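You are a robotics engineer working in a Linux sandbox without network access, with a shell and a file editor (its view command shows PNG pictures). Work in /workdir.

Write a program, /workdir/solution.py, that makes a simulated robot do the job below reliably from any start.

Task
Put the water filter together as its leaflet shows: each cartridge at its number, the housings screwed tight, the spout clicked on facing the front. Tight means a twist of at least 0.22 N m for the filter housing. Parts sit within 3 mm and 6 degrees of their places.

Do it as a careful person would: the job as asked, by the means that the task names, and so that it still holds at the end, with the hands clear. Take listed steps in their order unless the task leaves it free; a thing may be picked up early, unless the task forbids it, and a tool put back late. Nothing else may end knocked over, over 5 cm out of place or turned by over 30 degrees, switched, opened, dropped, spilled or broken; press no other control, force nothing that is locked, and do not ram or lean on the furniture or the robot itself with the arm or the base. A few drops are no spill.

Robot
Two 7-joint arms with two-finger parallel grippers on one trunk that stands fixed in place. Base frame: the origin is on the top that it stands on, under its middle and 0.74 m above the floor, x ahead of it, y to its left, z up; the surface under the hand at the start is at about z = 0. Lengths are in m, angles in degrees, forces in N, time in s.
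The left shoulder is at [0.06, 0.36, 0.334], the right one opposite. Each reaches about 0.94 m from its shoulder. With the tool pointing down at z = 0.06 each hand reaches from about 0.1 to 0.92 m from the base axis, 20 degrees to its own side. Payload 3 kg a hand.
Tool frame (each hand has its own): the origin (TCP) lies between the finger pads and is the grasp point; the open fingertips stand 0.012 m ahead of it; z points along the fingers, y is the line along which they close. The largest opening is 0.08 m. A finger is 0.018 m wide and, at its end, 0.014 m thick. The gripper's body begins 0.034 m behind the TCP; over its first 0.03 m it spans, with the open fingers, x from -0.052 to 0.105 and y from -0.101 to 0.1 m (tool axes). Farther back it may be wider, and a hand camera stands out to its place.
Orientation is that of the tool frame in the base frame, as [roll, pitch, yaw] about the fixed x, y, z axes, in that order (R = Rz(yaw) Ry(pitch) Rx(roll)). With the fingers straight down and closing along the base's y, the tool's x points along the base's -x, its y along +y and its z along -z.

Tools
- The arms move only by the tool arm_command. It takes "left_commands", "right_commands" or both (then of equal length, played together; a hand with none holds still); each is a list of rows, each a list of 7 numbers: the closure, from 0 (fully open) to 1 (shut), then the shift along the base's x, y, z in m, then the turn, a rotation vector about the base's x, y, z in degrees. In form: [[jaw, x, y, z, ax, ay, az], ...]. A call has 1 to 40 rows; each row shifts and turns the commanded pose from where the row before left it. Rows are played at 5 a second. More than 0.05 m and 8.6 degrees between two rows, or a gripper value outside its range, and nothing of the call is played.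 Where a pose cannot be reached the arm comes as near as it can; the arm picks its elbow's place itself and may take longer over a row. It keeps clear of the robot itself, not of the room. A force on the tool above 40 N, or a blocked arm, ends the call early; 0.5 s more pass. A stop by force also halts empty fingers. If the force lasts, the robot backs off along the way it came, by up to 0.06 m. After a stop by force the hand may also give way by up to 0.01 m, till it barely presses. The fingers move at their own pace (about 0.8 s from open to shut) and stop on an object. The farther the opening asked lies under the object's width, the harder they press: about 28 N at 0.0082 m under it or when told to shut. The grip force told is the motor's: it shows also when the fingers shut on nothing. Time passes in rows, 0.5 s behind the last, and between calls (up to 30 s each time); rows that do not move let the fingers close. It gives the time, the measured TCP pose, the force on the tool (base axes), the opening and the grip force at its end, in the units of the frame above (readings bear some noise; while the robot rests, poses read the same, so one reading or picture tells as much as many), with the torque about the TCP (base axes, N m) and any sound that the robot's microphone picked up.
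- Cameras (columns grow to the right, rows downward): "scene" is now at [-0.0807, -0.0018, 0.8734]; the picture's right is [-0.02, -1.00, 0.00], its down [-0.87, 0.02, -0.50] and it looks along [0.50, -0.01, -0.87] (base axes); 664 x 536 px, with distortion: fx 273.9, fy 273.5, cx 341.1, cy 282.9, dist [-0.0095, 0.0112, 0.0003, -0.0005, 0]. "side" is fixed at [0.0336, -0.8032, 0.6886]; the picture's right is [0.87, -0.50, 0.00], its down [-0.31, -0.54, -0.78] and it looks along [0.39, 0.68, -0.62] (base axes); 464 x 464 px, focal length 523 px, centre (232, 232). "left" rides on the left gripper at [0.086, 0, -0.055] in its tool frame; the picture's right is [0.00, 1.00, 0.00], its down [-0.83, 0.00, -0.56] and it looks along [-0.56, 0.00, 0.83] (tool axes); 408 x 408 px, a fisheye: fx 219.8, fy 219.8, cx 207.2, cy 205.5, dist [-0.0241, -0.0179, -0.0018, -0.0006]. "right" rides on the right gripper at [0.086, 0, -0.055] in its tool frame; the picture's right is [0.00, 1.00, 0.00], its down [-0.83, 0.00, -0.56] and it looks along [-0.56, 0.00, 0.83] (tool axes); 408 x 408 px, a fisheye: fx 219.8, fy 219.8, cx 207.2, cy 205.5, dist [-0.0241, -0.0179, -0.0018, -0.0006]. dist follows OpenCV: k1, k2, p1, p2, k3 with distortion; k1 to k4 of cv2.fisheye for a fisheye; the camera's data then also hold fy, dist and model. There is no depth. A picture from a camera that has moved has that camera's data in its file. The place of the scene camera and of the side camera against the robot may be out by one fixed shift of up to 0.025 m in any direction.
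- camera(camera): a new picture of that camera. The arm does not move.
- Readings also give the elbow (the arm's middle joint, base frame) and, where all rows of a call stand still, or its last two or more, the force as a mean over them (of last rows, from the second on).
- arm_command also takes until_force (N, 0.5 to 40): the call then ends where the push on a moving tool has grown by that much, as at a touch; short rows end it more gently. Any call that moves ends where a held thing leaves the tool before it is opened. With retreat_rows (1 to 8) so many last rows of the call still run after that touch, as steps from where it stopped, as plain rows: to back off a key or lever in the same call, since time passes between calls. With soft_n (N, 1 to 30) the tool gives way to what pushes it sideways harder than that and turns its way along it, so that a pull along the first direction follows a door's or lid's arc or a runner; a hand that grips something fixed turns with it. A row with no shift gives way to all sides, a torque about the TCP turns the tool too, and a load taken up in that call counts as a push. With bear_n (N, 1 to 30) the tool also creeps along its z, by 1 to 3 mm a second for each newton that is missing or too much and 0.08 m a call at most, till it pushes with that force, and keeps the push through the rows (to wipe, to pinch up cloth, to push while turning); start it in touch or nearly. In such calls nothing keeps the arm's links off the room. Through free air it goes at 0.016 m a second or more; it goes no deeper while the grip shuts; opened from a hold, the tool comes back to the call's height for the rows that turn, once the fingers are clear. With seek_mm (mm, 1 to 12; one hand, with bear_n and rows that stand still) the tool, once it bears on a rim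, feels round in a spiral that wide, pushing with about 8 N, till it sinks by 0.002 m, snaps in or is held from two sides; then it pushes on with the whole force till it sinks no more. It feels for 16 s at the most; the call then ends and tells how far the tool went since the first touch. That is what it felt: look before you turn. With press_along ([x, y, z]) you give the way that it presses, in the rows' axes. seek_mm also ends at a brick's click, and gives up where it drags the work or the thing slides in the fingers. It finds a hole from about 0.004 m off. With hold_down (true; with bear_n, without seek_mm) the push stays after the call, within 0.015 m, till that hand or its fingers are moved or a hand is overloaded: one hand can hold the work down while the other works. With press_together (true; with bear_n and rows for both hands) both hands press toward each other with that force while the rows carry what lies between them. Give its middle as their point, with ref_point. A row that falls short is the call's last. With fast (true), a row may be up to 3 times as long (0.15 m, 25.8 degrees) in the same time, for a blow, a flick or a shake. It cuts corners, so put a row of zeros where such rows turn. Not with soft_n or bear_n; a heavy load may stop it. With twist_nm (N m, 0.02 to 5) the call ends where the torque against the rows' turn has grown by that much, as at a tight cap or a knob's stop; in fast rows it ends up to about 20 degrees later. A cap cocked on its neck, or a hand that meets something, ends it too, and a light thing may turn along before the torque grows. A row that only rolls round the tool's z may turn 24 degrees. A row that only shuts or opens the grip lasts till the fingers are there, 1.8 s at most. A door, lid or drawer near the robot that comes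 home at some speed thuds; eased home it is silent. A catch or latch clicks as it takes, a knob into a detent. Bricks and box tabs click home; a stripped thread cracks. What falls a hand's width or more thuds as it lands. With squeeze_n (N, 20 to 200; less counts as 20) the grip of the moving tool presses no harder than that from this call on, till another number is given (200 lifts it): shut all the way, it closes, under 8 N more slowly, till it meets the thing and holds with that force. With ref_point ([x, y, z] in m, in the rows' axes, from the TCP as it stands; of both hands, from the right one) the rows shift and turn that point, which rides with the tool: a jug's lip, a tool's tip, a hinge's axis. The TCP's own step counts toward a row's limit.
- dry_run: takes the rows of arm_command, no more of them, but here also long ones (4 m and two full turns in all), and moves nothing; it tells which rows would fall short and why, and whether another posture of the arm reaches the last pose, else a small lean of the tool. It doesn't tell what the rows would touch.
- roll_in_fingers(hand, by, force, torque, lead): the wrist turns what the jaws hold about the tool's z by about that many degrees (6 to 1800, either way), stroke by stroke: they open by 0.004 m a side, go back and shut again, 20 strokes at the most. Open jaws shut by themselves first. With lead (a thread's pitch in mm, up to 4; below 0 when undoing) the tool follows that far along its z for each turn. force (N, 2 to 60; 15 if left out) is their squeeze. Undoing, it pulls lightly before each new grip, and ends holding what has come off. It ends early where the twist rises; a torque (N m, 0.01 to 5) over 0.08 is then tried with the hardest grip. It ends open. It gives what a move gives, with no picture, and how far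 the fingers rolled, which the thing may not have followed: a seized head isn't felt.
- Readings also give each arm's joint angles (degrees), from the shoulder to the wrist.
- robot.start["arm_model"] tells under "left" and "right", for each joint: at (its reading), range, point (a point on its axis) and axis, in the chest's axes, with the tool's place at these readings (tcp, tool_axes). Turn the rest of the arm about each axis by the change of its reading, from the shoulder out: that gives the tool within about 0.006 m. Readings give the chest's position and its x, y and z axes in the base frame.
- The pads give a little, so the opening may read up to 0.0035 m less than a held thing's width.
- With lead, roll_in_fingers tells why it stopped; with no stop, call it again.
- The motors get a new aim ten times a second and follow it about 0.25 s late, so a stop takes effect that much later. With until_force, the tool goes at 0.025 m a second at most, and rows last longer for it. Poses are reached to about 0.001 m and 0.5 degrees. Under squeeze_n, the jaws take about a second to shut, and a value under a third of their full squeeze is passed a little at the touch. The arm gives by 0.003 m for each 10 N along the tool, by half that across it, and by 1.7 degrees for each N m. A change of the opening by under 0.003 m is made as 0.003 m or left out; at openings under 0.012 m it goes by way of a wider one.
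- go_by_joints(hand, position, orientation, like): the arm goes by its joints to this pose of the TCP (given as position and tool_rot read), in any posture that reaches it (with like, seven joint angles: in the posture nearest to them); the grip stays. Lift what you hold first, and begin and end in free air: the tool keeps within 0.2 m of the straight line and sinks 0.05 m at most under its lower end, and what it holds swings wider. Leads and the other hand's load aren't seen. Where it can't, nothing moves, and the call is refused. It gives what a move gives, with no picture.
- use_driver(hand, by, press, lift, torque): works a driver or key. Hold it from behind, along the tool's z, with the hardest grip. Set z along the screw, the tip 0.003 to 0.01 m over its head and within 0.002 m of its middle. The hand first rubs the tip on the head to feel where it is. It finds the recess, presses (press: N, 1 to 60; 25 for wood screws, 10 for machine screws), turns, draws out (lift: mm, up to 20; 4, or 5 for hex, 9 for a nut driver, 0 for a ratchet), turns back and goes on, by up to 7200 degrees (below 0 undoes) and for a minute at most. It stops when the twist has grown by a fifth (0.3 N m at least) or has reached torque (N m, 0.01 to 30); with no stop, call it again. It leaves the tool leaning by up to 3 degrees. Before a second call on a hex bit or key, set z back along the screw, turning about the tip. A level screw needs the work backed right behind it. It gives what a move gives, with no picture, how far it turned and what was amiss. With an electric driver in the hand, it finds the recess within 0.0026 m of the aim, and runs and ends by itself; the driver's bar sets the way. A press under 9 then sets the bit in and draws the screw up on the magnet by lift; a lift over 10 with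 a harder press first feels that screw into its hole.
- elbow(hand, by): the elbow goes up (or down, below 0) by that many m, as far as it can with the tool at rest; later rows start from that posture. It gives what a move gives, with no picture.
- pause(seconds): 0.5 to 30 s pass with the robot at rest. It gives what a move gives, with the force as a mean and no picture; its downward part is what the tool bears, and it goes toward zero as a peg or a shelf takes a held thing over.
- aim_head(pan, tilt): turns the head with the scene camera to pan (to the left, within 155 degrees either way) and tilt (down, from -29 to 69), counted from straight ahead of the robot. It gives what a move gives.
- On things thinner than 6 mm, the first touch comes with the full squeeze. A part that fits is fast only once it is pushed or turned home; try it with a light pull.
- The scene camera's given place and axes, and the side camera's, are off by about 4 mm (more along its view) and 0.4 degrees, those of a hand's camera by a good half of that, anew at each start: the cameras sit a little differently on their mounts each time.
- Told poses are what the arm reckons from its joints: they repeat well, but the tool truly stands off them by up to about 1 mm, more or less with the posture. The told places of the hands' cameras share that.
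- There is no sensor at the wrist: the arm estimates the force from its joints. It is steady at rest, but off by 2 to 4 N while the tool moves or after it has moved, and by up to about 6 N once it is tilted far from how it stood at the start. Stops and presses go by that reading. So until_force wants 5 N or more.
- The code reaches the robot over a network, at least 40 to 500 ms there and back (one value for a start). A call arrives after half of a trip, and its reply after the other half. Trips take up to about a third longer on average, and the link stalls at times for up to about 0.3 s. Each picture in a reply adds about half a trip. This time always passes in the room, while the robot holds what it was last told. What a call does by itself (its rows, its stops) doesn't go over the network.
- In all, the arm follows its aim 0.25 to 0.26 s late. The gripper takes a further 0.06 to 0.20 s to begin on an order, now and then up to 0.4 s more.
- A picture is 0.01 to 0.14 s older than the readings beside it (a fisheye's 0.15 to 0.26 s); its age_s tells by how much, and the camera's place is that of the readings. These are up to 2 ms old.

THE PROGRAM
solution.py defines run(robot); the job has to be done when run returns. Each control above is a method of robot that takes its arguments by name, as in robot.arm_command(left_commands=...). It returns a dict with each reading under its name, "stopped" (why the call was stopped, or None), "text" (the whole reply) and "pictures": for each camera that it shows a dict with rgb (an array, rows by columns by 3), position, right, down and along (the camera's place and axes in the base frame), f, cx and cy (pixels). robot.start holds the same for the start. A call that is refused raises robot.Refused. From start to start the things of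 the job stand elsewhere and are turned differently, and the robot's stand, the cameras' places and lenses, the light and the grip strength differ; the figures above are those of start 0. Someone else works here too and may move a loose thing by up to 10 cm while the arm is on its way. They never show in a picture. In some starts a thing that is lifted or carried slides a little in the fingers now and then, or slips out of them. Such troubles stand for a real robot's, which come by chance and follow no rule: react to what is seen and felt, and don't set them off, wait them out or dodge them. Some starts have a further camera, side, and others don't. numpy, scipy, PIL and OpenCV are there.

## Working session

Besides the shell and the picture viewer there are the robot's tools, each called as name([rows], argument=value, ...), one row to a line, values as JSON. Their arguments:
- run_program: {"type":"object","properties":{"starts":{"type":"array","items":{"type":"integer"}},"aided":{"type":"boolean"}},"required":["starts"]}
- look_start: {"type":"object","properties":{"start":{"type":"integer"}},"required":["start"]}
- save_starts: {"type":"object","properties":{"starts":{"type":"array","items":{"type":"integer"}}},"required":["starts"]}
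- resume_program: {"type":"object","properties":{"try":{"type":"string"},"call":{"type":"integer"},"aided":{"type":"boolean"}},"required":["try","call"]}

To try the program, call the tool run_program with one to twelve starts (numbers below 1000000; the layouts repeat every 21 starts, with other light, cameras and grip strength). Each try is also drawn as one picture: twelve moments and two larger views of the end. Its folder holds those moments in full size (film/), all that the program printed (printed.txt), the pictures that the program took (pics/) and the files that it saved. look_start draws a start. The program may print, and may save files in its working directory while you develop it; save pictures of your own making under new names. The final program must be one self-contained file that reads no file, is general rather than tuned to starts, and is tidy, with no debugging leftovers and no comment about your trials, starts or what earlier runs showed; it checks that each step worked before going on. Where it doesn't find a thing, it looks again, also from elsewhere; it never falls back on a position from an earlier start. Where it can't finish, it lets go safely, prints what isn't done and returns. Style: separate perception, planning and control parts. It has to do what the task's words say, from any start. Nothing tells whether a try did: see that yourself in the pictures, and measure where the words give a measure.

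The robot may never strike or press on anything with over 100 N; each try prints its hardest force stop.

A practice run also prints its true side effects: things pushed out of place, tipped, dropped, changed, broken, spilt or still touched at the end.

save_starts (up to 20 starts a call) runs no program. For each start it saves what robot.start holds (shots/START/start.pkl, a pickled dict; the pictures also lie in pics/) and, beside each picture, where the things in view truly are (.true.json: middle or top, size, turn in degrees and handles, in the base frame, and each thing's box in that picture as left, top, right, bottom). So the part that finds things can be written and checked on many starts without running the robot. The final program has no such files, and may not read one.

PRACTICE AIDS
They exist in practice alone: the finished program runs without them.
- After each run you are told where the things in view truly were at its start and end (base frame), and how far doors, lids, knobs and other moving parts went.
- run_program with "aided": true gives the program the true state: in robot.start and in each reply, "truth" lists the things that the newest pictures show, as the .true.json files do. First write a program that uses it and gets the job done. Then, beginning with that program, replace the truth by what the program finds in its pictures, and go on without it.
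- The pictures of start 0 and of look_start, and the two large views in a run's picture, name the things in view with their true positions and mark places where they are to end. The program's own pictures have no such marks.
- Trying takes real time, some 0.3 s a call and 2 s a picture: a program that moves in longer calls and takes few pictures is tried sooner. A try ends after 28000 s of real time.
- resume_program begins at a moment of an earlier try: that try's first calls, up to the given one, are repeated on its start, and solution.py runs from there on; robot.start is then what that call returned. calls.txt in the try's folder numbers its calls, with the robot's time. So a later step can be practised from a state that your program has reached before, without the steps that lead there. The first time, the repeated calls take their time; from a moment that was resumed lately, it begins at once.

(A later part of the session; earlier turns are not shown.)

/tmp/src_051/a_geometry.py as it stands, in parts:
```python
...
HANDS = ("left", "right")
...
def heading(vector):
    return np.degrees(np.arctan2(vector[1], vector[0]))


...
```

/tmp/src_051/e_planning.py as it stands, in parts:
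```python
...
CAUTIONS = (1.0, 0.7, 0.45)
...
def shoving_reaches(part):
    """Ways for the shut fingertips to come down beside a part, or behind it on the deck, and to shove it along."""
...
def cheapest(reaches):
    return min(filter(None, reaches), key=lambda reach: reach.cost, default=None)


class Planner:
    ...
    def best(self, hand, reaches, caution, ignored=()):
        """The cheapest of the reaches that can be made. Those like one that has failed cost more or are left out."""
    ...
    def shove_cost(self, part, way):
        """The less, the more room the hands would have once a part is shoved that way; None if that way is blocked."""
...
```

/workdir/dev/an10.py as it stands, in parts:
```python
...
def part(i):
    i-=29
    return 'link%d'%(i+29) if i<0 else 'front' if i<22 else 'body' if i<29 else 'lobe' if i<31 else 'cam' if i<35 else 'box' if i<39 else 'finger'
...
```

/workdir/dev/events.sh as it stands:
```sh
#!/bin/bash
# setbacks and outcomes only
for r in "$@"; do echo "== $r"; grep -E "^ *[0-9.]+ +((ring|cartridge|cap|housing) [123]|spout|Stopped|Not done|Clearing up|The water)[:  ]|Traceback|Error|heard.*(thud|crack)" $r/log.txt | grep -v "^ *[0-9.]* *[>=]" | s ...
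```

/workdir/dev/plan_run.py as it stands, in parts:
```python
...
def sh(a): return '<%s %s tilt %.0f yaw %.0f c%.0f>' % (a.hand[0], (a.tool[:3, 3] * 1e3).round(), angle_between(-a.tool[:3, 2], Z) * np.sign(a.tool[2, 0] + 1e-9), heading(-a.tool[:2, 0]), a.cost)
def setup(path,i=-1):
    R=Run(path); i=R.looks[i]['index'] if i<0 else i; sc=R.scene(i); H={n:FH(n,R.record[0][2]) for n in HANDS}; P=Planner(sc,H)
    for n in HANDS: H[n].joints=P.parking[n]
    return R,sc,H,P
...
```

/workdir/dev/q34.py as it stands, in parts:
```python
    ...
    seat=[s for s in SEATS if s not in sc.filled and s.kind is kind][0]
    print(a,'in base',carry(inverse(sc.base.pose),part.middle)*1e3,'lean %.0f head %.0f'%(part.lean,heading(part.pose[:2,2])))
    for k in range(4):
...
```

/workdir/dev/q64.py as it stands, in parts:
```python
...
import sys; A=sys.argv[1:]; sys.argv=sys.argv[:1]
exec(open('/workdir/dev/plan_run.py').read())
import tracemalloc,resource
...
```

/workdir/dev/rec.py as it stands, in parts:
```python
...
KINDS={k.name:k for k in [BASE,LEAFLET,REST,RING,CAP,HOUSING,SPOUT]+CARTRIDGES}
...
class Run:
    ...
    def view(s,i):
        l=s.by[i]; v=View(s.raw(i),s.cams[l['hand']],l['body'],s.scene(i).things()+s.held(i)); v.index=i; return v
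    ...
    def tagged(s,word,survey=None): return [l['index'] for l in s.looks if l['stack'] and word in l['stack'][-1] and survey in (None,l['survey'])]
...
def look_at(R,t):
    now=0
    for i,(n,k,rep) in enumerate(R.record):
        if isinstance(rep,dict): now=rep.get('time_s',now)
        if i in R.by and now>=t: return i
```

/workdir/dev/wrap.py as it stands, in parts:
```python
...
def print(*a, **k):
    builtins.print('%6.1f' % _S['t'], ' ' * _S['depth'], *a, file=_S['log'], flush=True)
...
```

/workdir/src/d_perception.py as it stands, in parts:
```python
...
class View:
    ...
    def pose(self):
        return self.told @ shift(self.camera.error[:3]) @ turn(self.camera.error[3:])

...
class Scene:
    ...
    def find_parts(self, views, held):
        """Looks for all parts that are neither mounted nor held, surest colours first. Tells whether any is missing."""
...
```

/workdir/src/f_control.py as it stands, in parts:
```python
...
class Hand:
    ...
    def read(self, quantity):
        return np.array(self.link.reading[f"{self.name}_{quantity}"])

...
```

```bash
cd /workdir && dev/events.sh runs/051_start59; grep -nE "> (shove|pick_up|set_down|insert)|^ spout at" runs/051_start59/log.txt | awk -F: '$1>0' | tail -40 | cut -c1-200; cat dev/plan_run.py | head -40
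```

```text
== runs/051_start59
 519.1 . #346 arm r 10 x [ 34.8 20.1 150. 0. 0. 0. ] -> [ 379.7 -204.3 241.6] [ 180. -14.8 -150.2] F [-1.1 0.5 -0.9] Mz -0.06 gap 34.7 0.1 STOP the he
 519.1 housing 1: the right hand was stopped: the held thing left the tool
 698.8 housing 1: the housing is not down and tight
 887.4 housing 2: go_by_joints was refused: it found no way there; nothing moved
 920.8 housing 2: the housing is no longer where it was
1015.3 housing 2: the right hand was stopped: the force on the tool changed by as much as was asked
1488.4 spout: the right hand was stopped: the held thing left the tool
1673.9 spout: the spout has moved
1673.9 spout: no spout is within reach
1880.6 spout: no spout is within reach
1981.8 spout: no spout is within reach
2038.3 spout: no spout is within reach
2085.2 spout: no spout is within reach
2114.1 spout: no spout is within reach
2156.9 spout: no spout is within reach
2209.8 spout: no spout is within reach
2209.8 Stopped: Setback('spout could not be fitted')
2228.5 Not done: spout
47:  34.7   > pick_up <left [414.4 266.3  30.5] tilt -0 yaw -30 cost 309 q [  7. -15.   8. 161.   4.  34. -18.]>
68:  86.9   > insert ring 1 <left [291.4 104.9  77.7] tilt 2 yaw -105 cost 181 q [ 25. -21.  27. 164.  14.  37. -66.]>
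109: 119.1   > pick_up <right [318.7 221.4  30.5] tilt 0 yaw 150 cost 284 q [ 35.  30.  34. 106. -21.  50. -71.]>
126: 139.2   > insert ring 2 <right [245.6  21.2  77.2] tilt 2 yaw 90 cost 191 q [ 29.  -7.  37. 150.   4.  37. -28.]>
174: 177.9   > pick_up <right [252.4 215.   30.5] tilt 0 yaw 165 cost 376 q [ 32.  27.  42. 113. -24.  48. -78.]>
190: 198.8   > insert ring 3 <right [249.  -56.5  76.2] tilt 3 yaw 60 cost 214 q [ 24. -20.  38. 161.  18.  39. -14.]>
223: 223.2   > pick_up <left [314.9 374.   81.6] tilt 28 yaw 0 cost 247 q [ -3. -11.   1. 145.  -1.  75.  -2.]>
238: 241.7   > insert cartridge 1 <left [269.  110.5 118.2] tilt 28 yaw -45 cost 61 q [ 29. -16.  20. 145.   6.  78.  -2.]>
266: 282.1   > pick_up <left [230.  326.5  81.4] tilt 38 yaw -15 cost 338 q [  8. -12.   5. 146.  -0.  83.  -2.]>
281: 300.2   > insert cartridge 2 <left [271.4  21.  119.7] tilt 38 yaw -30 cost 69 q [ 25.   3.  27. 127.  12.  87.  17.]>
307: 325.8   > pick_up <left [375.  435.2  82. ] tilt 0 yaw -30 cost 205 q [ 14. -36. -31. 165. -23.  49. -26.]>
322: 341.4   > insert cartridge 3 <left [271.1 -67.2 120.5] tilt -1 yaw -106 cost 91 q [ 39.  -7.  25. 139.   4.  47. -46.]>
348: 367.9   > pick_up <right [ 348.3 -407.3   16.4] tilt 15 yaw -0 cost 252 q [ -5. -12.  -2. 158.  -3.  49.  -5.]>
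364: 385.4   > insert cap 1 <right [269.1 111.2 143.6] tilt 14 yaw 62 cost 120 q [ 39.  14.  27. 122.  -6.  59.   9.]>
391: 411.1   > pick_up <right [106.1 -73.1  17.3] tilt 28 yaw -0 cost 321 q [ 31. -15.  26. 160.  36.  57.  29.]>
405: 426.0   > insert cap 2 <right [271.3  21.3 144.8] tilt 28 yaw -0 cost 97 q [ 26.   3.  27. 137.  24.  60.  38.]>
432: 449.8   > pick_up <left [ 173.4 -181.3   16.4] tilt -15 yaw -90 cost 458 q [ 29.   9.  45. 144.  -9.  15.  -8.]>
448: 469.2   > insert cap 3 <left [266.5 -64.6 142.1] tilt -15 yaw -60 cost 101 q [ 19.  -4.  47. 152.   5.  15.   2.]>
477: 493.7   > pick_up <right [ 346.6 -225.4   90.9] tilt 15 yaw 30 cost 212 q [ 14. -18.  13. 149.   3.  63.  -7.]>
533: 583.4   > pick_up <right [ 485.6 -274.7   28.5] tilt 35 yaw -56 cost 438 q [-25.  16.  17. 122.  22.  69.  35.]>
549: 632.6   > insert housing 1 <right [269.8 110.3 131.8] tilt -54 yaw 120 cost 237 q [  28.   -3.   27.  141.   80.   49. -126.]>
683: 844.2   > pick_up <left [ 253.3 -218.    29. ] tilt 0 yaw -140 cost 222 q [ 42.  25.  31. 113. -17.  47. -58.]>
700: 878.5   > set_down <left [342.7 395.   28.8] tilt -1 yaw -60 cost 283 q [ 48. -67. -73. 170. -69.  69. -22.]>
712: 887.4   > set_down <left [424.9 417.   28.8] tilt -1 yaw -30 cost 108 q [ 22. -16. -35. 162. -16.  32. -28.]>
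723: 898.0   > pick_up <left [456.7 415.3  28.7] tilt -24 yaw 154 cost 294 q [   4.   10.   -4.  129.  -10.   64. -199.]>
769: 972.8   > pick_up <right [ 299.9 -301.    28.5] tilt 35 yaw 48 cost 187 q [ 13.  -1.  16. 143. -11.  72. -12.]>
807:1036.6   > pick_up <left [ 294.2 -301.    29. ] tilt 0 yaw -129 cost 181 q [ 54.  38.  21.  89. -15.  56. -50.]>
822:1082.5   > set_down <left [404.5 122.4  29.3] tilt -1 yaw 30 cost 118 q [ 47.  -6. -13. 153.  -4.  33.  68.]>
834:1098.4   > pick_up <left [429.  138.2  28.4] tilt 36 yaw 24 cost 503 q [ 36.  15. -29. 125.  36.  72.  14.]>
847:1124.3   > set_down <left [ 439.4 -218.4   89.8] tilt -54 yaw -75 cost 239 q [  35.   23.   28.  109.  105.    5. -121.]>
860:1140.8   > pick_up <right [ 439.6 -218.5   91. ] tilt 0 yaw 60 cost 151 q [ 14. -17.   7. 152.   3.  45. -42.]>
876:1163.2   > insert housing 2 <right [270.   20.5 134.5] tilt 0 yaw 105 cost 66 q [ 35. -15.  26. 145.   9.  49. -50.]>
949:1289.7   > pick_up <left [455.6 415.8  28.7] tilt 26 yaw -33 cost 223 q [ -1.  13.  -3. 124.  -5.  69. -31.]>
963:1313.8   > set_down <left [ 320.6 -278.    89.4] tilt -62 yaw -107 cost 272 q [  18.   29.   51.  113.   85.   20. -126.]>
976:1331.9   > pick_up <right [ 319.3 -279.3   90.9] tilt 15 yaw 15 cost 247 q [ 10. -26.   7. 157.   4.  64.  -1.]>
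993:1353.8   > insert housing 3 <right [270.5 -66.8 134. ] tilt 15 yaw 60 cost 62 q [ 29. -20.  26. 147.   7.  67. -12.]>
1063:1472.4   > pick_up <right [416.  -31.1  51.5] tilt 25 yaw -102 cost 570 q [ 16. -12.  23. 157.  56.  24.  91.]>
# the planner on a scene that a run has recorded:  plan_run.py run [look index | -1] [seat count]
exec(open('/workdir/dev/rec.py').read())
class FH:
    def __init__(s,n,start): s.arm=Arm(n,start); s.load=None; s.gap=0.05; s.name=n
    grip=property(lambda s:Grip(s.load.kind,inverse(s.load.pose)))
def sh(a): return '<%s %s tilt %.0f yaw %.0f c%.0f>' % (a.hand[0], (a.tool[:3, 3] * 1e3).round(), angle_between(-a.tool[:3, 2], Z) * np.sign(a.tool[2, 0] + 1e-9), heading(-a.tool[:2, 0]), a.cost)
def setup(path,i=-1):
    R=Run(path); i=R.looks[i]['index'] if i<0 else i; sc=R.scene(i); H={n:FH(n,R.record[0][2]) for n in HANDS}; P=Planner(sc,H)
    for n in HANDS: H[n].joints=P.parking[n]
    return R,sc,H,P
def play(sc,H,P,count=13):
    for seat in [s for s in SEATS if s not in sc.filled][:count]:
        t0=time.time(); line=[]
        try:
            for k in range(5):
                r=P.next_pick(seat); h=H[r.hand]
                for n in HANDS:
                    if n!=r.hand: H[n].joints=P.parking[n]
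                n1=len(P.route(r.hand,r.joints)); h.joints=r.joints; sc.loose.remove(r.part); h.load=Thing(r.part.kind,inverse(r.grip.tool))
                p,seated=P.next_place(r.hand,seat); n2=len(P.route(r.hand,p.joints)); h.joints=p.joints; h.load=None
                line.append('%s%s %s%d -> %s%d'%(r.part.kind.name,' LYING' if r.part.lean>45 else '',sh(r),n1,sh(p),n2))
                if seated: break
                sc.loose.append(Thing(r.part.kind,p.target)); line[-1]+=" STAGED" if p.target[2,2]>0.5 else " RELAID"
        except Setback as e: line.append('FAIL %s'%e); [setattr(h,'load',None) for h in H.values()]
        sc.filled.append(seat)
        print('  ',seat.name,'%.1fs'%(time.time()-t0),'\n        '.join(line),flush=True)
if __name__=='__main__' and len(sys.argv)>1:
    R,sc,H,P=setup(sys.argv[1],int(sys.argv[2]) if len(sys.argv)>2 else -1); play(sc,H,P,int(sys.argv[3]) if len(sys.argv)>3 else 13)
```

```bash
cd /workdir && awk 'NR>1063' runs/051_start59/log.txt | grep -E "> (shove|survey|recover)|spout at|spout:" | cut -c1-170 | head -24; cat > dev/q80.py <<'E'
import sys; A=sys.argv[1:]; sys.argv=sys.argv[:1]
exec(open('/workdir/dev/plan_run.py').read())
for a in A:
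    run,t,name=a.split(':'); run='runs/'+run; R=Run(run); i0=look_at(R,float(t)); idx=R.tagged('survey',R.by[i0]['survey']); del R
    R,sc,H,P=setup(run,idx[-1]); kind=KINDS[name.replace('_',' ')]; sc.fallen={kind}; sc.find_parts([R.view(i) for i in idx],[])
    mine=[p for p in sc.loose if p.kind is kind]; part=max(mine,key=lambda p:p.lean)
    print(a,part.middle*1e3,'lean %.0f head %.0f'%(part.lean,heading(part.pose[:2,2])), 'tube',-part.pose[:3,0])
    by={}
    for r in shoving_reaches(part): by.setdefault(tuple((r.way_out*1e3).round()[:2]),[]).append(r)
    for w,rs in by.items():
        c=P.shove_cost(part,rs[0].way_out)
        b=cheapest(P.best(h,rs,CAUTIONS[-1],[part]) for h in HANDS) if c is not None else None
        print('  ',w,len(rs),c and round(c),b and sh(b))
E
OPENBLAS_NUM_THREADS=1 timeout 500 python dev/q80.py 051_start59:1520:spout
```

```text
1478.5    = track spout at [409.6  -3.7  31.5] lean 0.0 yaw -75.1 | err [0.6 1.3 0.5] true tilt 0 yaw -73.0 (0.2s)
1481.7    = track spout at [410.9  -2.4  31.5] lean 0.0 yaw -73.8 | err [1.9 2.6 0.5] true tilt 0 yaw -73.0 (0.2s)
1488.4   spout: the right hand was stopped: stopped in row 7 (right hand): the held thing left the tool; the commanded pose is now the measured one
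1488.4   > recover 
1489.7   > survey 
          spout at [473.  -81.5   9.6] lean 94.0 yaw -130.5 | err [  8.   11.5 -25.4] true tilt 95 yaw -39.0 (20.5s)
1541.3   = track spout at [474.6 -85.5   9.6] lean 94.0 yaw -132.2 | err [  9.6   7.5 -25.4] true tilt 95 yaw -39.0 (0.1s)
1555.1   > survey 
          spout at [485.6 -92.2   9.6] lean 94.0 yaw -113.0 | err [  4.6  18.8 -27.4] true tilt 95 yaw -25.0 (19.5s)
1608.1   = track spout at [485.  -93.8   9.6] lean 94.0 yaw -114.3 | err [  4.   17.2 -27.4] true tilt 95 yaw -25.0 (0.1s)
1621.8   > survey 
          spout at [499.7 -97.    9.6] lean 94.0 yaw -83.2 | err [ -3.3  20.  -27.4] true tilt 95 yaw 8.0 (17.6s)
1673.9   = track spout at [ 526.5 -103.2    9.6] lean 94.0 yaw 17.3 | err [ 23.5  13.8 -27.4] true tilt 95 yaw 8.0 (0.8s)
1673.9   spout: the spout has moved
1673.9   > recover 
1673.9   spout: no spout is within reach
1673.9   > recover 
1673.9   > survey 
          spout at [ 511.5 -106.1    9.6] lean 94.0 yaw 18.1 | err [  8.5  10.9 -27.4] true tilt 95 yaw 8.0 (12.8s)
          spout at [498.2 -96.8   9.6] lean 94.0 yaw -82.9 | err [ -4.8  20.2 -27.4] true tilt 95 yaw 8.0 (16.1s)
1734.1   = track spout at [497.4 -97.3   9.6] lean 94.0 yaw -81.8 | err [ -5.6  19.7 -27.4] true tilt 95 yaw 8.0 (0.1s)
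1747.2   > survey 
          spout at [516.6 -95.3   9.6] lean 94.0 yaw -78.5 | err [ -6.4  18.7 -27.4] true tilt 95 yaw 12.0 (17.6s)
1793.0   = track spout at [517.4 -94.1   9.6] lean 94.0 yaw -79.1 | err [ -5.6  19.9 -27.4] true tilt 95 yaw 12.0 (0.1s)
051_start59:1520:spout [ 457.191 -100.016   12.8  ] lean 94 head -41 tube [ 0.644  0.754 -0.13 ]
   (np.float64(45.0), np.float64(-39.0)) 66 1490 <r [410. -59.  15.] tilt 0 yaw 49 c345>
   (np.float64(59.0), np.float64(-11.0)) 66 None None
   (np.float64(20.0), np.float64(-57.0)) 66 852 <r [407. -63.  15.] tilt 0 yaw 49 c403>
   (np.float64(39.0), np.float64(-8.0)) 66 None None
   (np.float64(13.0), np.float64(-38.0)) 66 1376 <r [410. -59.  15.] tilt 0 yaw 49 c393>
   (np.float64(39.0), np.float64(45.0)) 64 None None
   (np.float64(11.0), np.float64(59.0)) 64 None None
   (np.float64(57.0), np.float64(20.0)) 64 None None
   (np.float64(8.0), np.float64(39.0)) 64 None None
   (np.float64(38.0), np.float64(13.0)) 64 None None
   (np.float64(-45.0), np.float64(39.0)) 66 None None
   (np.float64(-59.0), np.float64(11.0)) 66 None None
   (np.float64(-20.0), np.float64(57.0)) 66 None None
   (np.float64(-39.0), np.float64(8.0)) 66 None None
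   (np.float64(-13.0), np.float64(38.0)) 66 None None
   (np.float64(-39.0), np.float64(-45.0)) 64 None None
   (np.float64(-11.0), np.float64(-59.0)) 64 919 None
   (np.float64(-57.0), np.float64(-20.0)) 64 None None
   (np.float64(-8.0), np.float64(-39.0)) 64 1319 None
   (np.float64(-38.0), np.float64(-13.0)) 64 None None
```

```bash
cd /workdir && sed -n 1,300p src/d_perception.py
```

```text
# ======================================================================================
# Perception
# ======================================================================================

LENS_LIMIT, FAR = 1.02, 1.5
WORK_AREA = Block((-0.1, -0.76, -0.01), (0.8, 0.72, 0.01))
TABLE_AROUND_BASE = Block((-0.4, -0.67, -0.01), (0.43, 0.62, 0.01))
# Hue and saturation of each colour in the plane of (red - green, green - blue), and the width in hue.
HUES = {"red": (10, 0.15, 0.33, 22), "orange": (55, 0.36, 0.48, 22), "wood": (42, 0.08, 0.2, 20),
        "green": (140, 0.15, 0.35, 30), "blue": (-130, 0.2, 0.4, 30), "glass": (-130, 0.05, 0.15, 35)}
# The saturations between which a pale colour fades out.
PALE = {"white": (0.25, 0.15), "black": (0.25, 0.15), "steel": (0.25, 0.15), "wood": (0.56, 0.44)}
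CELL = 0.004
LEAST_MERIT, SURE_MERIT, BEYOND_DOUBT = 0.15, 0.25, 0.6
CAMERA_SPREAD = (0.003, 0.003, 0.004, 0.4, 0.4, 0.4)
ON_TABLE = (0.03, 0.03, 1e-5, 1e-3, 1e-3, 30.0)
AT_REST = (0.005, 0.005, 1e-5, 1e-3, 1e-3, 10.0)
ASKEW = (0.006, 0.006, 0.004, 12.0, 12.0, 12.0)
PROPPED = (0.003, 0.003, 0.001, 3.0, 3.0, 3.0)
BASE_AT_REST = (0.002, 0.002, 1e-5, 1e-3, 1e-3, 0.5)
ON_SEAT = (0.0007, 0.0007, 0.005, 5.0, 5.0, 10.0)
IN_HAND = (0.002, 0.0003, 0.002, 0.3, 2.0, 10.0)
RING_IN_HAND = (0.002, 0.0001, 1e-5, 4.0, 4.0, 0.1)
SLIDES = [np.eye(4), shift(0, 0, -0.005), shift(0.005, 0, 0), shift(-0.005, 0, 0), turn(Y, 8), turn(Y, -8)]
RING_SLIDES = [np.eye(4), shift(0.005, 0, 0), shift(-0.005, 0, 0), turn(Y, 12), turn(Y, -12), turn(X, 12), turn(X, -12)]
SEARCH_ORDER = [HOUSING, CAP, RING, CARTRIDGES[1], CARTRIDGES[2], CARTRIDGES[0], SPOUT]


def on_table(spots, known):
    """Which spots of the table's plane lie on the table; the first of the known things is the base."""
    middle = TABLE_AROUND_BASE.middle + (known[0].pose[:3, 3] if known else WORK_AREA.middle)
    within_x, within_y = (np.abs(spots[..., axis] - middle[axis]) < TABLE_AROUND_BASE.half[axis] for axis in (0, 1))
    return within_x & within_y


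class Camera:
    """A fisheye on a hand. Its error against the told place is a shift and a rotation vector."""

    def __init__(self, picture):
        self.focal, self.centre = np.array([picture["f"], picture["fy"]]), np.array([picture["cx"], picture["cy"]])
        self.bend = np.poly1d([value for k in picture["dist"][3::-1] for value in (k, 0)] + [1, 0])
        self.error = np.zeros(6)
        rows, columns = picture["rgb"].shape[:2]
        offsets = (np.dstack(np.meshgrid(np.arange(columns), np.arange(rows))) - self.centre) / self.focal
        angles = np.linspace(0, 1.35, 100)
        angle = np.interp(length(offsets), self.bend(angles), angles)[..., None]
        self.rays = np.dstack([unit(offsets) * np.sin(angle), np.cos(angle)]).astype(np.float32)
        self.lit = length(offsets) < LENS_LIMIT

    def project(self, points):
        aside = np.hypot(points[..., 0], points[..., 1]) + 1e-9
        radius = self.bend(np.minimum(np.arctan2(aside, points[..., 2]), 1.35))
        return self.centre + self.focal * points[..., :2] * (radius / aside)[..., None]


class View:
    """A picture, scaled so that the bare table is of value 1, and which of its pixels the robot hides."""

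    def __init__(self, picture, camera, robot_balls, things):
        self.camera = camera
        self.told = frame(picture["position"], Rotation.from_matrix(
            np.transpose([picture["right"], picture["down"], picture["along"]])).as_matrix())
        self.range = self.range_up_to(robot_balls) * camera.lit
        self.open = self.range >= FAR
        rays = camera.rays @ self.pose[:3, :3].T
        self.ground = np.float32(self.pose[:2, 3] + rays[..., :2] * self.pose[2, 3] / np.maximum(-rays[..., 2:], 1e-3))
        self.rgb = self.balanced(picture["rgb"].astype(np.float32) + 2, things)
        self.shares = {}

    @property
    def pose(self):
        return self.told @ shift(self.camera.error[:3]) @ turn(self.camera.error[3:])

    def project(self, points):
        return self.camera.project(carry(inverse(self.pose), points))

    @staticmethod
    def sample(image, pixels):
        flat = pixels.reshape(-1, pixels.shape[-2], 2).astype(np.float32)
        values = cv2.remap(image.astype(np.float32, copy=False), flat, None, cv2.INTER_LINEAR)
        return values.reshape(pixels.shape[:-1] + image.shape[2:])

    def range_up_to(self, balls):
        """For each pixel, how far the line of sight runs before it meets one of the balls."""
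        middles = carry(inverse(self.pose), balls[:, :3])
        ahead = (middles[:, 2] > -balls[:, 3]) & (length(middles) > balls[:, 3] + 0.02)
        middles, radii = middles[ahead].astype(np.float32), balls[ahead, 3].astype(np.float32)
        cosines, ranges = np.cos(np.arcsin(radii / length(middles)) + 0.02), length(middles) - radii / 2
        coarse = np.vstack([np.where(rays @ unit(middles).T > cosines, ranges, FAR).min(-1)
                            for rays in np.array_split(self.camera.rays[::2, ::2], 12)])
        return cv2.resize(coarse, self.camera.lit.shape[::-1], interpolation=cv2.INTER_NEAREST)

    def shows(self, points, others):
        """Which of the points neither the robot nor one of the other things hides."""
        ways = self.pose[:3, 3] - points
        shown = self.sample(self.range, self.project(points)) > length(ways)
        rays = points + unit(ways) * np.minimum(np.linspace(0.005, 0.16, 24)[:, None], length(ways))[..., None]
        for other in others:
            if shown.any() and length(points - other.middle).min() < 0.2 + other.kind.radius:
                shown[shown] = other.distance(rays[:, shown]).min(0) > 0.0015
        return shown

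    def covered(self, things, margin=3):
        mask = np.zeros(self.open.shape, np.uint8)
        for thing in things:
            corners = cv2.convexHull(self.project(carry(thing.pose, thing.kind.skin)).round().astype(np.int32))
            cv2.fillConvexPoly(mask, corners, 1)
            cv2.polylines(mask, [corners], True, 1, 2 * margin)
        return mask > 0

    def balanced(self, rgb, things):
        small = np.s_[1::4, 1::4]
        bare = on_table(self.ground[small], things) & (self.open & ~self.covered(things))[small]
        colours = cv2.blur(rgb, (4, 4))[small]
        table = typical = np.median(colours[bare if bare.sum() > 100 else self.open[small]], axis=0)
        for tolerance in (0.35, 0.25, 0.2):
            ratio = np.log(colours / table)
            plain = (bare & (np.abs(ratio.mean(-1)) < tolerance) & (np.ptp(ratio, axis=-1) < 0.15))[..., None]
            sums = cv2.GaussianBlur(np.dstack([colours * plain, plain]).astype(np.float32), (0, 0), 7)
            table = (sums[..., :3] + 0.02 * typical) / (sums[..., 3:] + 0.02)
        return rgb / cv2.resize(table.astype(np.float32), rgb.shape[1::-1])

    def share(self, colour):
        """For each pixel, from 0 to 1, how much it looks like that colour."""
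        if colour not in self.shares:
            rgb = cv2.GaussianBlur(self.rgb, (0, 0), 0.7)
            red, green, blue = np.moveaxis(rgb / np.maximum(rgb.max(-1, keepdims=True), 0.5), -1, 0)
            saturation, brightness = np.hypot(red - green, green - blue), rgb.mean(-1)
            if colour in HUES:
                hue, faint, full, width = HUES[colour]
                off = (np.degrees(np.arctan2(green - blue, red - green)) - hue + 180) % 360 - 180
                share = ramp(saturation, faint, full) * np.exp(-(off / width) ** 4)
            elif colour == "steel":
                disc = cv2.getStructuringElement(cv2.MORPH_ELLIPSE, (5, 5))
                contrast = ramp(cv2.morphologyEx(np.log(brightness), cv2.MORPH_GRADIENT, disc), 0.12, 0.4)
                sheen = np.maximum(ramp(cv2.blur(red - blue, (3, 3)), 0.02, 0.06), ramp(brightness, 1.15, 1.4))
                share = (contrast + sheen) / 2
            else:
                share = ramp(brightness, *((1.05, 1.5) if colour == "white" else (0.75, 0.5)))
            self.shares[colour] = np.float16(share * ramp(saturation, *PALE[colour]) if colour in PALE else share)
        return self.shares[colour]

    def evidence(self, colour, known):
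        """The share of a colour and a mask of the pixels that known things cannot account for, as two channels."""
        alike = [thing for thing in known if colour in PALE or thing.kind is LEAFLET
                 or thing.kind is not BASE and any(colour == shown for shown, _, _ in thing.kind.colours)]
        usable = self.open & on_table(self.ground, known) if colour in PALE else self.open | (self.share(colour) > 0.5)
        usable &= ~self.covered(alike)
        return np.dstack([np.float32(self.share(colour)) * usable, usable])


def colour_score(thing, views, known):
    """How well the colours at a thing's place bear it out, and how much of it is in sight of the best view."""
    score, weights, sight = 0.0, 1e-6, np.zeros(len(views))
    for colour, points, weight in thing.kind.colours:
        placed = carry(thing.pose, points)
        found = np.array([view.shows(placed, known) @ view.sample(view.evidence(colour, known), view.project(placed))
                          for view in views]) / len(placed)
        score += weight * found[:, 0].sum()
        weights += max(weight, 0) * found[:, 1].sum()
        sight += max(weight, 0) * found[:, 1]
    return score / weights, sight.max() / thing.kind.weight


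def visible_edges(thing, view, others):
    """Points on the edges that a thing shows in a view, with their tangents, outward directions and tones."""
    edges, eye = thing.kind.edges, carry(inverse(thing.pose), view.pose[:3, 3])
    sight, tangents, radii = edges["point"] - eye, edges["tangent"], edges["radius"][:, None]
    square = sight - tangents * np.sum(sight * tangents, axis=1, keepdims=True)
    sine = np.minimum(radii / (length(square)[:, None] + 1e-9), 1)
    outward = unit(np.cross(sight, tangents)) * edges["side"][:, None]
    points = edges["point"] + radii * (outward * np.sqrt(1 - sine ** 2) - unit(square) * sine)
    sight, depths = unit(points - eye), np.geomspace(0.002, 0.11, 12)[:, None, None]
    beside = points + 0.0008 * outward
    free = nearest_surface(thing.kind.solids, beside - sight * depths[3:]).min(0) > -0.0003
    alone = nearest_surface(thing.kind.solids, beside + sight * np.vstack([depths, 0 * depths[:1]])).min(0) > 0
    shown = free & (alone | ~edges["silhouette"]) & (sine[:, 0] < 0.9)
    points = carry(thing.pose, points)
    if shown.any():
        shown[shown] = view.shows(points[shown], others)
    turned = thing.pose[:3, :3].T
    return points[shown], tangents[shown] @ turned, outward[shown] @ turned, edges["tone"][shown]


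def edge_offsets(view, pixels, normals, tones, reach):
    """How far along its normal each edge lies from where it was expected, in pixels, and how clear it is."""
    offsets = np.arange(-round(2 * reach) - 4, round(2 * reach) + 5) / 2
    sideways = normals[:, ::-1] * (1, -1)
    spots = pixels[:, None] + normals[:, None] * offsets[:, None]
    colours = np.mean([view.sample(view.rgb, spots + sideways[:, None] * side) for side in (-1, 0, 1)], axis=0)
    changes = (colours[:, :-2] - colours[:, 2:]) / (0.4 + 0.6 * colours[:, 1:-1].mean(-1, keepdims=True))
    changes = cv2.GaussianBlur(changes, (5, 1), 1.0)
    either_way = np.hypot(changes.mean(-1), 1.5 * (changes[..., 0] - changes[..., 2]))
    falls = np.where(tones.any(1)[:, None], np.einsum("nkc,nc->nk", changes, tones), either_way)
    before, here, after, offsets = falls[:, :-2], falls[:, 1:-1], falls[:, 2:], offsets[2:-2]
    peaks = np.where((here >= before) & (here > after), np.sqrt(ramp(here, 0.015, 0.3)), 0)
    best = np.arange(len(pixels)), np.argmax(peaks * np.exp(-0.7 * (offsets / reach) ** 2), axis=1)
    between = 0.5 * (before - after)[best] / np.minimum((before - 2 * here + after)[best], -1e-9)
    return offsets[best[1]] + 0.5 * np.clip(between, -1, 1), ramp(peaks[best], 0.1, 0.55)


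def fit(thing, views, others, spread, doubt=0.005, pivot=None, camera=None, stride=1):
    """Moves a thing until its edges match the pictures, and tells the share of them that do.

    `spread` is how freely it may shift along and turn about the pivot's axes, `doubt` how far off it may be at first.
    With `camera`, that camera's error is adjusted as well. A longer `stride` makes for a quick, rough fit.
    """
    thing, start, moved, support = Thing(thing.kind, thing.pose), thing.pose, np.zeros(6), 0.0
    pivot = shift(thing.middle) if pivot is None else pivot
    axes, stiffness = pivot[:3, :3], 1 / np.r_[spread, CAMERA_SPREAD] ** 2
    for narrowing in (1, 1, 0.7, 0.5, 0.35, 0.25, 0.15, 0.1)[::stride]:
        rows, misses, weights = [], [], []
        for view in views:
            points, tangents, outward, tones = visible_edges(thing, view, others)
            if not len(points):
                continue
            pixels, eye = view.project(points), view.pose
            slopes = np.stack([view.project(points + 1e-5 * axis) - pixels for axis in np.eye(3)], -1) / 1e-5
            normals = unit(np.einsum("npx,nx->np", slopes, tangents))[:, ::-1] * (1, -1)
            pulls = np.einsum("np,npx->nx", normals, slopes)
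            signs = np.sign(np.sum(pulls * outward, axis=1, keepdims=True))
            normals, pulls = normals * signs, pulls * signs
            reach = np.clip(narrowing * doubt * np.median(length(pulls)), 1.8, 16)
            offsets, clarity = edge_offsets(view, pixels, normals, tones, reach)
            of_thing = [pulls @ axes, np.radians(np.cross(points - carry(pivot, moved[:3]), pulls) @ axes)]
            of_camera = np.c_[-pulls @ eye[:3, :3], -np.radians(np.cross(points - eye[:3, 3], pulls) @ eye[:3, :3])]
            rows.append(np.hstack(of_thing + [of_camera * (view.camera is camera)]))
            misses.append(offsets)
            weights.append(np.c_[clarity, np.full(len(points), reach)])
        if not rows:
            break
        rows, misses, (clarity, reach) = np.vstack(rows), np.concatenate(misses), np.vstack(weights).T
        so_far, change = np.r_[moved, camera.error if camera else np.zeros(6)], np.zeros(12)
        for scale in (0.8, 0.5, 0.35):
            trust = clarity / (1 + ((misses - rows @ change) / (scale * reach)) ** 2) ** 2
            change = np.linalg.solve(rows.T @ (rows * trust[:, None]) + np.diag(stiffness),
                                     rows.T @ (trust * misses) - stiffness * so_far)
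        moved += change[:6]
        thing.pose = pivot @ shift(moved[:3]) @ turn(moved[3:]) @ inverse(pivot) @ start
        if camera:
            camera.error = camera.error + change[6:]
        support = np.sum(clarity * np.exp(-((misses - rows @ change) / 1.2) ** 2)) / max(len(misses), 24)
    return thing, support


class Sweep:
    """Searches a part of the table for things, by the colours that the views show at their would-be places."""

    def __init__(self, views, middle=None, radius=None):
        low, high = WORK_AREA.middle - WORK_AREA.half, WORK_AREA.middle + WORK_AREA.half
        if middle is not None:
            low, high = np.maximum(low, middle - radius - 0.07), np.minimum(high, middle + radius + 0.07)
        xs, ys = (np.arange(low[axis], high[axis], CELL) for axis in (0, 1))
        self.views, self.spots = views, np.dstack(np.meshgrid(xs, ys, [0.0], indexing="ij"))
        self.wanted = np.ones(self.spots.shape[:2], bool)
        if middle is not None:
            self.wanted = length((self.spots - middle)[..., :2]) < radius

    def layer(self, level, evidence):
        """The evidence of all views together on one level plane. Only every third spot is projected exactly."""
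        size = self.wanted.shape[::-1]
        sparse = cv2.resize(self.spots, np.floor_divide(size, 3)) + level * CELL * Z
        return sum(view.sample(image, cv2.resize(view.project(sparse).astype(np.float32), size))
                   for view, image in zip(self.views, evidence))

    def scores(self, colours, stances, known):
        """For each stance and spot, how well the views agree with coloured points there."""
        (rows, columns), margin = self.wanted.shape, 65
        sums = np.zeros((len(stances), rows, columns, 2), np.float32)
        for colour, points, weight in colours:
            evidence = [view.evidence(colour, known) for view in self.views]
            cells = np.round(carry(np.array(stances), points) / CELL).astype(int) + (margin, margin, 0)
            for level in np.unique(cells[..., 2]):
                layer = self.layer(level, evidence) * np.float32([weight, max(weight, 0)]) / len(points)
                layer = np.pad(layer, ((margin, margin), (margin, margin), (0, 0)))
                for stance, point in np.argwhere(cells[..., 2] == level):
                    i, j, _ = cells[stance, point]
                    sums[stance] += layer[i:i + rows, j:j + columns]
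        found, seen = np.moveaxis(sums, -1, 0)
        least_seen = 0.7 * len(self.views) ** 0.5 * sum(max(weight, 0) for _, _, weight in colours)
        found /= np.maximum(seen, least_seen, out=seen)
        return found * (self.wanted & on_table(self.spots, known))

    def guesses(self, kind, stances, known, count):
        """The likeliest poses of a thing of that kind, no two of them alike."""
        scores = self.scores(kind.colours, stances, known)
        for index in np.argsort(-scores.max(0), axis=None)[:400]:
            i, j = np.unravel_index(index, self.wanted.shape)
            best = np.argmax(scores[:, i, j])
            if scores[best, i, j] > 0.15:
                guess = Thing(kind, shift(self.spots[i, j]) @ stances[best])
                scores[:, max(i - 3, 0):i + 4, max(j - 3, 0):j + 4] = 0
                if is_possible(guess, known):
                    yield guess
                    count -= 1
            if not count:
                return

    def leaning(self, kind, known):
        """Guesses for a thing that leans on something, around the place where its colour shows most."""
```

```bash
cd /workdir && sed -n 300,600p src/d_perception.py; cat dev/q29.py
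```

```text
        """Guesses for a thing that leans on something, around the place where its colour shows most."""
        (colour, points, _), heights = kind.colours[0], np.arange(0.01, 0.16, 0.008)
        blobs = self.scores([(colour, filling(0.012, -0.004, 0.004, 2), 1)], [shift(z * Z) for z in heights], known)
        level, i, j = np.unravel_index(np.argmax(gaussian_filter(blobs ** 2, (1.5, 3, 3))), blobs.shape)
        near = Sweep(self.views, self.spots[i, j], 0.045)
        for attitudes in attitudes_of(kind):
            stances = [shift(z * Z - attitude[:3, :3] @ points.mean(0)) @ attitude
                       for z in heights[level] + np.arange(-8, 9) * CELL for attitude in attitudes]
            stances = [stance for stance in stances if Thing(kind, stance).floor > -0.004]
            yield from near.guesses(kind, stances, known, 1) if stances else []

    def fittest(self, guesses, known):
        """The few of many guesses whose edges the nearest views bear out best."""
        found = [fit(guess, sorted(self.views, key=lambda view: length(view.pose[:3, 3] - guess.middle))[:3],
                     known, ON_TABLE, 0.008, stride=3) for guess in guesses if is_possible(guess, known)]
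        return [thing for thing, _ in sorted(found, key=lambda pair: -pair[1])[:10]]

    def on_deck(self, kind, known):
        """Guesses for a pale thing that lies or stands on the base, where only its edges give it away."""
        deck = grid(np.linspace(-0.048, 0.048, 7), BODY_MIDDLE + np.linspace(-0.152, 0.152, 20), DECK)
        spots = carry(known[0].pose, deck)
        yaws = range(0, 180 if kind.symmetric else 360, 22)
        stances = [turn(Z, yaw) @ kind.lying for yaw in yaws] + [np.eye(4)]
        return self.fittest([Thing(kind, shift(spot) @ stance) for spot in spots for stance in stances], known)

    def askew(self, kind, known, unseen):
        """Judged guesses for a fallen thing that does not rest plainly on the table. They count a little less."""
        if kind is SPOUT:
            raised = [turn(Z, yaw) @ kind.lying @ turn(Z, roll) for yaw in range(0, 360, 12) for roll in (0, 40, -40)]
            guesses = self.fittest(self.guesses(kind, raised, known, 12), known)
        else:
            guesses = list(self.leaning(kind, known))
        if unseen and kind.colours[0][0] in PALE:
            guesses += self.on_deck(kind, known)
        if kind is SPOUT:
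            rolled = [Thing(kind, guess.pose @ turn(Z, roll)) for guess in guesses for roll in range(0, 360, 20)]
            guesses = self.fittest(rolled, known)
        guesses = [fit(guess, self.views, known, ASKEW, 0.008)[0] for guess in guesses]
        found = [judged(guess, self.views, known, ASKEW, 0.004) for guess in guesses]
        return [(0.75 * merit, thing) for merit, thing in found]

    def find(self, kind, known, expected=None, fallen=False):
        """The thing of that kind that the views bear out best, or None. An expected one is given some preference."""
        def possible(judgements):
            return [(merit, thing) for merit, thing in judgements if is_possible(thing, known)]

        count = 4 if kind.colours[0][0] in PALE else 2
        guesses = [guess for stances in stances_of(kind, fallen) for guess in self.guesses(kind, stances, known, count)]
        guesses += [guess.reversed() for guess in guesses if kind is HOUSING and 45 < guess.lean < 135]
        found = possible(judged(guess, self.views, known, ON_TABLE, 0.008) for guess in guesses)
        if best_of(found):
            found += possible(judged(guess, self.views, known, ON_TABLE, 0.004) for guess in nudged(best_of(found)))
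        if expected:
            merit, thing = judged(expected, self.views, known, ON_TABLE, 0.004)
            found.append((1.5 * merit, thing))
        if fallen and len(self.views) > 2 and not best_of(found, BEYOND_DOUBT):
            found += possible(self.askew(kind, known, unseen=not best_of(found, SURE_MERIT)))
        thing = best_of(found)
        return thing.reversed() if thing and fallen and is_reversed(thing, self.views, known) else thing


def stances_of(kind, fallen):
    """Groups of poses, with the middle over the origin, in which a thing may rest; a fallen one has more of them."""
    def spun(pose, yaws):
        return [turn(Z, yaw) @ pose for yaw in yaws]

    if kind in (BASE, LEAFLET):
        return [spun(np.eye(4), range(-30, 31, 3))]
    if kind is REST:
        return [spun(np.eye(4), range(-90, 90, 4))]
    if kind is SPOUT:
        return [spun(pose, range(0, 360, 12)) for pose in [np.eye(4)] + LYING_SPOUTS + [SPOUT.lying] * fallen]
    floors = (0, REST_TOP, DECK) if fallen or kind is RING else (0,)
    ends = [np.eye(4)] + [kind.inverted] * (kind is HOUSING and fallen)
    standing = [[shift(0, 0, floor) @ end] for floor in floors for end in ends]
    return standing if kind is RING or kind is CAP and not fallen else standing + [spun(kind.lying, range(0, 360, 12))]


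def attitudes_of(kind):
    """Orientations of a round thing, in groups of the same lean."""
    return [[turn(Z, yaw) @ turn(Y, lean) for yaw in np.linspace(0, 360, int(18 * np.sin(np.radians(lean))) + 2)[1:]]
            for lean in range(0, 181 if kind is HOUSING else 91, 15)]


def is_reversed(thing, views, known):
    """Whether a part that has the same outline either way round shows its top where its foot was taken to be."""
    if thing.kind is CAP:
        return sum(hollow_on_top(thing, view, known) for view in views) > 0
    return thing.kind in CARTRIDGES and number_near_foot(thing, views, known)


def hollow_on_top(cap, view, known):
    """A vote, the stronger the closer the view, by the dark inner wall that shows in a cap's open end."""
    eye = carry(inverse(cap.pose), view.pose[:3, 3])
    face = (eye[2] > 0) * CAP.height * Z
    far_side = ring_of(36)[ring_of(36) @ unit(eye * (1, 1, 0)) < 0.1]
    points = carry(cap.pose, np.multiply.outer(CAP_RIM + CAP_HOLLOW, far_side) + face)
    shown = view.shows(points.reshape(-1, 3), known).reshape(points.shape[:2]).all(0)
    if shown.sum() < 6 or length(eye - face) > 0.3 or abs(unit(eye - face)[2]) < 0.3:
        return 0.0
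    shades = np.log(view.sample(view.rgb[..., 0], view.project(points[:, shown])) + 0.05)
    hollow = np.median(shades[:len(CAP_RIM)].max(0) - shades[len(CAP_RIM):].min(0)) > 0.08
    return (1 if hollow == (eye[2] > 0) else -1) / length(eye) ** 2


def number_near_foot(thing, views, known):
    """Whether a cartridge's printed number, which sits nearer to its top, shows nearer to its foot."""
    spokes, steps = ring_of(60), []
    for view, levels in itertools.product(views, (NUMBER_TOP, thing.kind.height - NUMBER_TOP)):
        points = carry(thing.pose, spokes * thing.kind.radius + levels[:, None, None] * Z)
        sight = view.pose[:3, 3] - points
        usable = (np.sum(unit(sight) * (spokes @ thing.pose[:3, :3].T), -1) > 0.3) & (length(sight) < 0.35)
        usable &= view.shows(points.reshape(-1, 3), known).reshape(usable.shape)
        shades = np.log(view.sample(view.rgb.mean(-1), view.project(points)) + 0.05)
        bends = np.abs(np.roll(shades, 2, 1) - 2 * shades + np.roll(shades, -2, 1))
        steps.append(bends[usable & np.roll(usable, 2, 1) & np.roll(usable, -2, 1)])
    upper, lower = np.concatenate(steps[::2]), np.concatenate(steps[1::2])
    return min(len(upper), len(lower)) > 20 and lower.mean() > 1.5 * upper.mean() + 0.02


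def nudged(thing):
    """Other starts for a fit, which may otherwise hang on a highlight or a shadow."""
    return [Thing(thing.kind, shift(0.005 * spoke) @ thing.pose) for spoke in ring_of(4)]


def is_possible(thing, known):
    """Whether a thing would be clear of the known ones, with something to rest on or to lean against."""
    points = np.maximum(carry(thing.pose, thing.kind.flesh), (-np.inf, -np.inf, 0.006))
    if thing.kind is not LEAFLET and nearest_surface(known + POST, points).min() < -0.003:
        return False
    if thing.floor < 0.008 and not thing.is_askew:
        return True
    balls = load_balls(thing)
    return (nearest_surface(known + POST, balls[:, :3]) - balls[:, 3]).min() < 0.007


def judged(guess, views, known, spread, doubt, pivot=None):
    """The merit of a guess once it is fitted, from 0 to 1, and the fitted thing.

    Colour helps to search the table for a grey thing but says little from close by; there its edges count twice.
    So they do where glare has washed out the colour of a part that is only being followed.
    """
    thing, support = fit(guess, views, known, spread, doubt, pivot)
    if spread != ON_TABLE and thing.kind.colours[0][0] in PALE:
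        return support ** 2, thing
    score, sight = colour_score(thing, views, known)
    return max(score, support if spread in (AT_REST, PROPPED) else 0) * support * ramp(sight, 0.1, 0.4), thing


def best_of(judgements, least=LEAST_MERIT):
    merit, thing = max(judgements, key=lambda pair: pair[0], default=(0.0, None))
    return thing if merit > least else None


def find_in_hand(load, tool, view):
    """A held part's pose in the tool's frame, as the hand's own camera shows it, or None."""
    if load.kind is RING:
        slides, spread, pivot = RING_SLIDES, RING_IN_HAND, tool @ shift(load.middle * (1, 0, 1))
    else:
        foot, axis = load.pose[:3, 3], unit(load.pose[:3, 2] * (1, 0, 1))
        slides, spread = SLIDES + ([] if load.kind.symmetric else [turn(Z, 10), turn(Z, -10)]), IN_HAND
        pivot = tool @ frame(foot - axis * (foot @ axis), np.c_[np.cross(Y, axis), Y, axis])
    guesses = [Thing(load.kind, pivot @ slide @ inverse(pivot) @ tool @ load.pose) for slide in slides]
    found = [judged(guess, [view], [], spread, 0.003, pivot) for guess in guesses]
    thing = best_of(found + [(1.3 * found[0][0], found[0][1])])
    return thing and Thing(load.kind, inverse(tool) @ thing.pose)


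def is_in_hand(load, tool, view):
    """Whether the hand's own camera shows a part just there in the tool's frame."""
    return judged(Thing(load.kind, tool @ load.pose), [view], [], ON_SEAT[:2] + (0.001, 2.0, 2.0, 1.0), 0.002)[0] > 0.4


class Scene:
    """What stands on the table, as far as the pictures have shown it."""

    def __init__(self):
        self.base, self.fixtures, self.loose, self.filled, self.fallen = None, [], [], [], set()

    def place_of(self, seat):
        return self.base.pose @ seat.pose

    def mounted(self, but=None):
        return [Thing(seat.kind, self.place_of(seat)) for seat in self.filled if seat is not but]

    def things(self, but=None):
        if not self.base:
            return []
        return [thing for thing in [self.base] + self.fixtures + self.loose if thing is not but] + self.mounted(but)

    def find_fixtures(self, views):
        sweep = Sweep(views)
        base = sweep.find(BASE, [], self.base)
        leaflet = base and sweep.find(LEAFLET, [base], *self.fixtures[:1])
        if not leaflet:
            raise Lost("the base and its leaflet were not seen")
        self.base, self.fixtures = base, [leaflet]

    def calibrate(self, camera, views):
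        """Finds how a camera sits on its hand, from views of the base from several sides."""
        for doubt in (0.008, 0.003):
            self.base, _ = fit(self.base, views, self.mounted(), ON_TABLE, doubt, camera=camera)

    def find_parts(self, views, held):
        """Looks for all parts that are neither mounted nor held, surest colours first. Tells whether any is missing."""
        self.find_fixtures(views)
        sweep, self.loose = Sweep(views), []
        self.fixtures += filter(None, [sweep.find(REST, self.things())])
        wanted = [seat.kind for seat in SEATS if seat not in self.filled]
        for kind in held:
            wanted.remove(kind)
        for kind in sorted(wanted, key=SEARCH_ORDER.index):
            part = sweep.find(kind, self.things(), fallen=kind in self.fallen)
            seats = [seat for seat in self.open_seats() if seat.kind is kind and kind in self.fallen
                     and (sits_on(part, self.place_of(seat)) if part else self.inspect(seat, views))]
            if seats:
                self.filled.append(seats[0])
            elif part:
                self.loose.append(part)
        return len(self.loose) + len(self.filled) + len(held) < len(SEATS)

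    def strays(self, before):
        """The places of those parts of a kind that has been dropped which are not where one was before."""
        return [part.middle for part in self.loose if part.kind in self.fallen
                and all(length(part.middle - old.middle) > 0.015 for old in before if old.kind is part.kind)]

    def open_seats(self):
        """The seats on which a falling part could have come to rest as it should."""
        empty = [seat for seat in SEATS if seat not in self.filled]
        return [seat for seat in empty if seat.kind is empty[0].kind]

    def track(self, part, view):
        """Brings a loose part's pose up to date, and forgets the part if it is nowhere near."""
        others, spread, fallen = self.things(but=part), PROPPED if part.is_askew else AT_REST, part.kind in self.fallen
        found = (best_of([judged(guess, [view], others, spread, 0.004) for guess in [part] + nudged(part)], SURE_MERIT)
                 or Sweep([view], part.middle, 0.13).find(part.kind, others, part, fallen))
        if not found:
            self.loose.remove(part)
            raise Lost(f"the {part.kind.name} is no longer where it was")
        part.pose = (found.reversed() if fallen and is_reversed(found, [view], others) else found).pose

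    def track_neighbours(self, middle, view, held=()):
        """Follows the loose parts around a place if they have plainly left their spots."""
        for part in self.loose:
            others = self.things(but=part) + list(held)
            if length(part.middle - middle) < 0.25:
                score, sight = colour_score(part, [view], others)
                if sight > 0.6 and score < 0.15:
                    found = Sweep([view], part.middle, 0.13).find(part.kind, others, part)
                    part.pose = found.pose if found else part.pose

    def track_base(self, view, held=()):
        """Brings the base's pose up to date, if enough of it is in sight."""
        others = self.things(but=self.base) + list(held)
        if len(visible_edges(self.base, view, others)[0]) >= 25:
            base, support = fit(self.base, [view], others, BASE_AT_REST, 0.003)
            if support < 0.35:
                raise Lost("the base is not where it was")
            self.base = base

    def inspect(self, seat, views):
        """The part on a seat, with its pose in the seat's frame, or None if there is none."""
        place = self.place_of(seat)
        guesses = [Thing(seat.kind, place @ stance) for stance in stances_on(seat)]
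        thing = best_of([judged(guess, views, self.things(but=seat), ON_SEAT, 0.003) for guess in guesses])
        return thing and Thing(seat.kind, inverse(place) @ thing.pose)


def sits_on(part, place):
    """Whether a part has come to rest on a seat so that it only needs working down."""
    x, y, z = carry(inverse(place), part.middle) - part.kind.middle
    facing = part.kind.symmetric or angle_between(part.pose[:3, 0], place[:3, 0]) < 4
    return facing and np.hypot(x, y) < 0.007 and -0.004 < z < 0.02 and part.lean < (35 if part.kind is RING else 12)


def stances_on(seat):
    """Poses, in a seat's frame, in which a part may have come to rest on it."""
    if seat.kind is RING:
        cocked = shift(0, 0, 0.0095) @ turn(Y, 20) @ shift(-RING.middle)
        return [np.eye(4), shift(0, 0, NECK_TOP - DECK)] + [turn(Z, yaw) @ cocked for yaw in range(0, 360, 45)]
    return [shift(0, 0, height) @ turn(Z, yaw) for height in (0, 0.006, 0.012) for yaw in (0, 8, -8)]


# crops of a kind around its true place in the looks of one survey, with what the search finds:  run time kind
exec(open('/workdir/dev/rec.py').read())
R=Run(sys.argv[1]); i0=look_at(R,float(sys.argv[2])); kind=KINDS[sys.argv[3]]; sv=R.by[i0]['survey']
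idx=R.tagged('survey',sv); views=[R.view(i) for i in idx]; sc=R.scene(idx[-1]); sc.fallen={kind}
t0=time.time(); sc.find_parts(views,[]); print('%.0fs'%(time.time()-t0),idx)
tr={x['name']+str(np.round(x['centre'],2)):x for i in idx for x in R.truth(i) if NAMES[kind.name] in x['name']}
for x in tr.values(): print('true',x['centre'],x['tilt'],x['yaw'])
mine=[t for t in sc.loose if t.kind is kind]
for t in mine: print('found',centre(t),round(t.lean),R.err(t,idx)[0])
x=max(tr.values(),key=lambda x:x['tilt']); c=np.array(x['centre']); ims=[]
for v in views:
    p=v.project(c[None])[0]
    if 0<p[0]<408 and 0<p[1]<408:
        h=int(np.clip(220*0.07/length(v.pose[:3,3]-c),25,80))
        ims.append(label(cv2.resize(draw(v,mine,sc.things(),4,(c,h),R.raw(v.index)['rgb']),(300,300),interpolation=cv2.INTER_AREA),str(v.index)))
sheet(ims[:8],4)
```

```bash
cd /workdir && OPENBLAS_NUM_THREADS=1 timeout 500 python dev/q29.py runs/051_start59 1520 spout
```

```text
19s [803, 805, 807, 809, 810, 812, 815]
true [0.465, -0.093, 0.035] 95 -129.0
found [ 0.473 -0.082  0.01 ] 94 [  7.965  11.457 -25.39 ]
```

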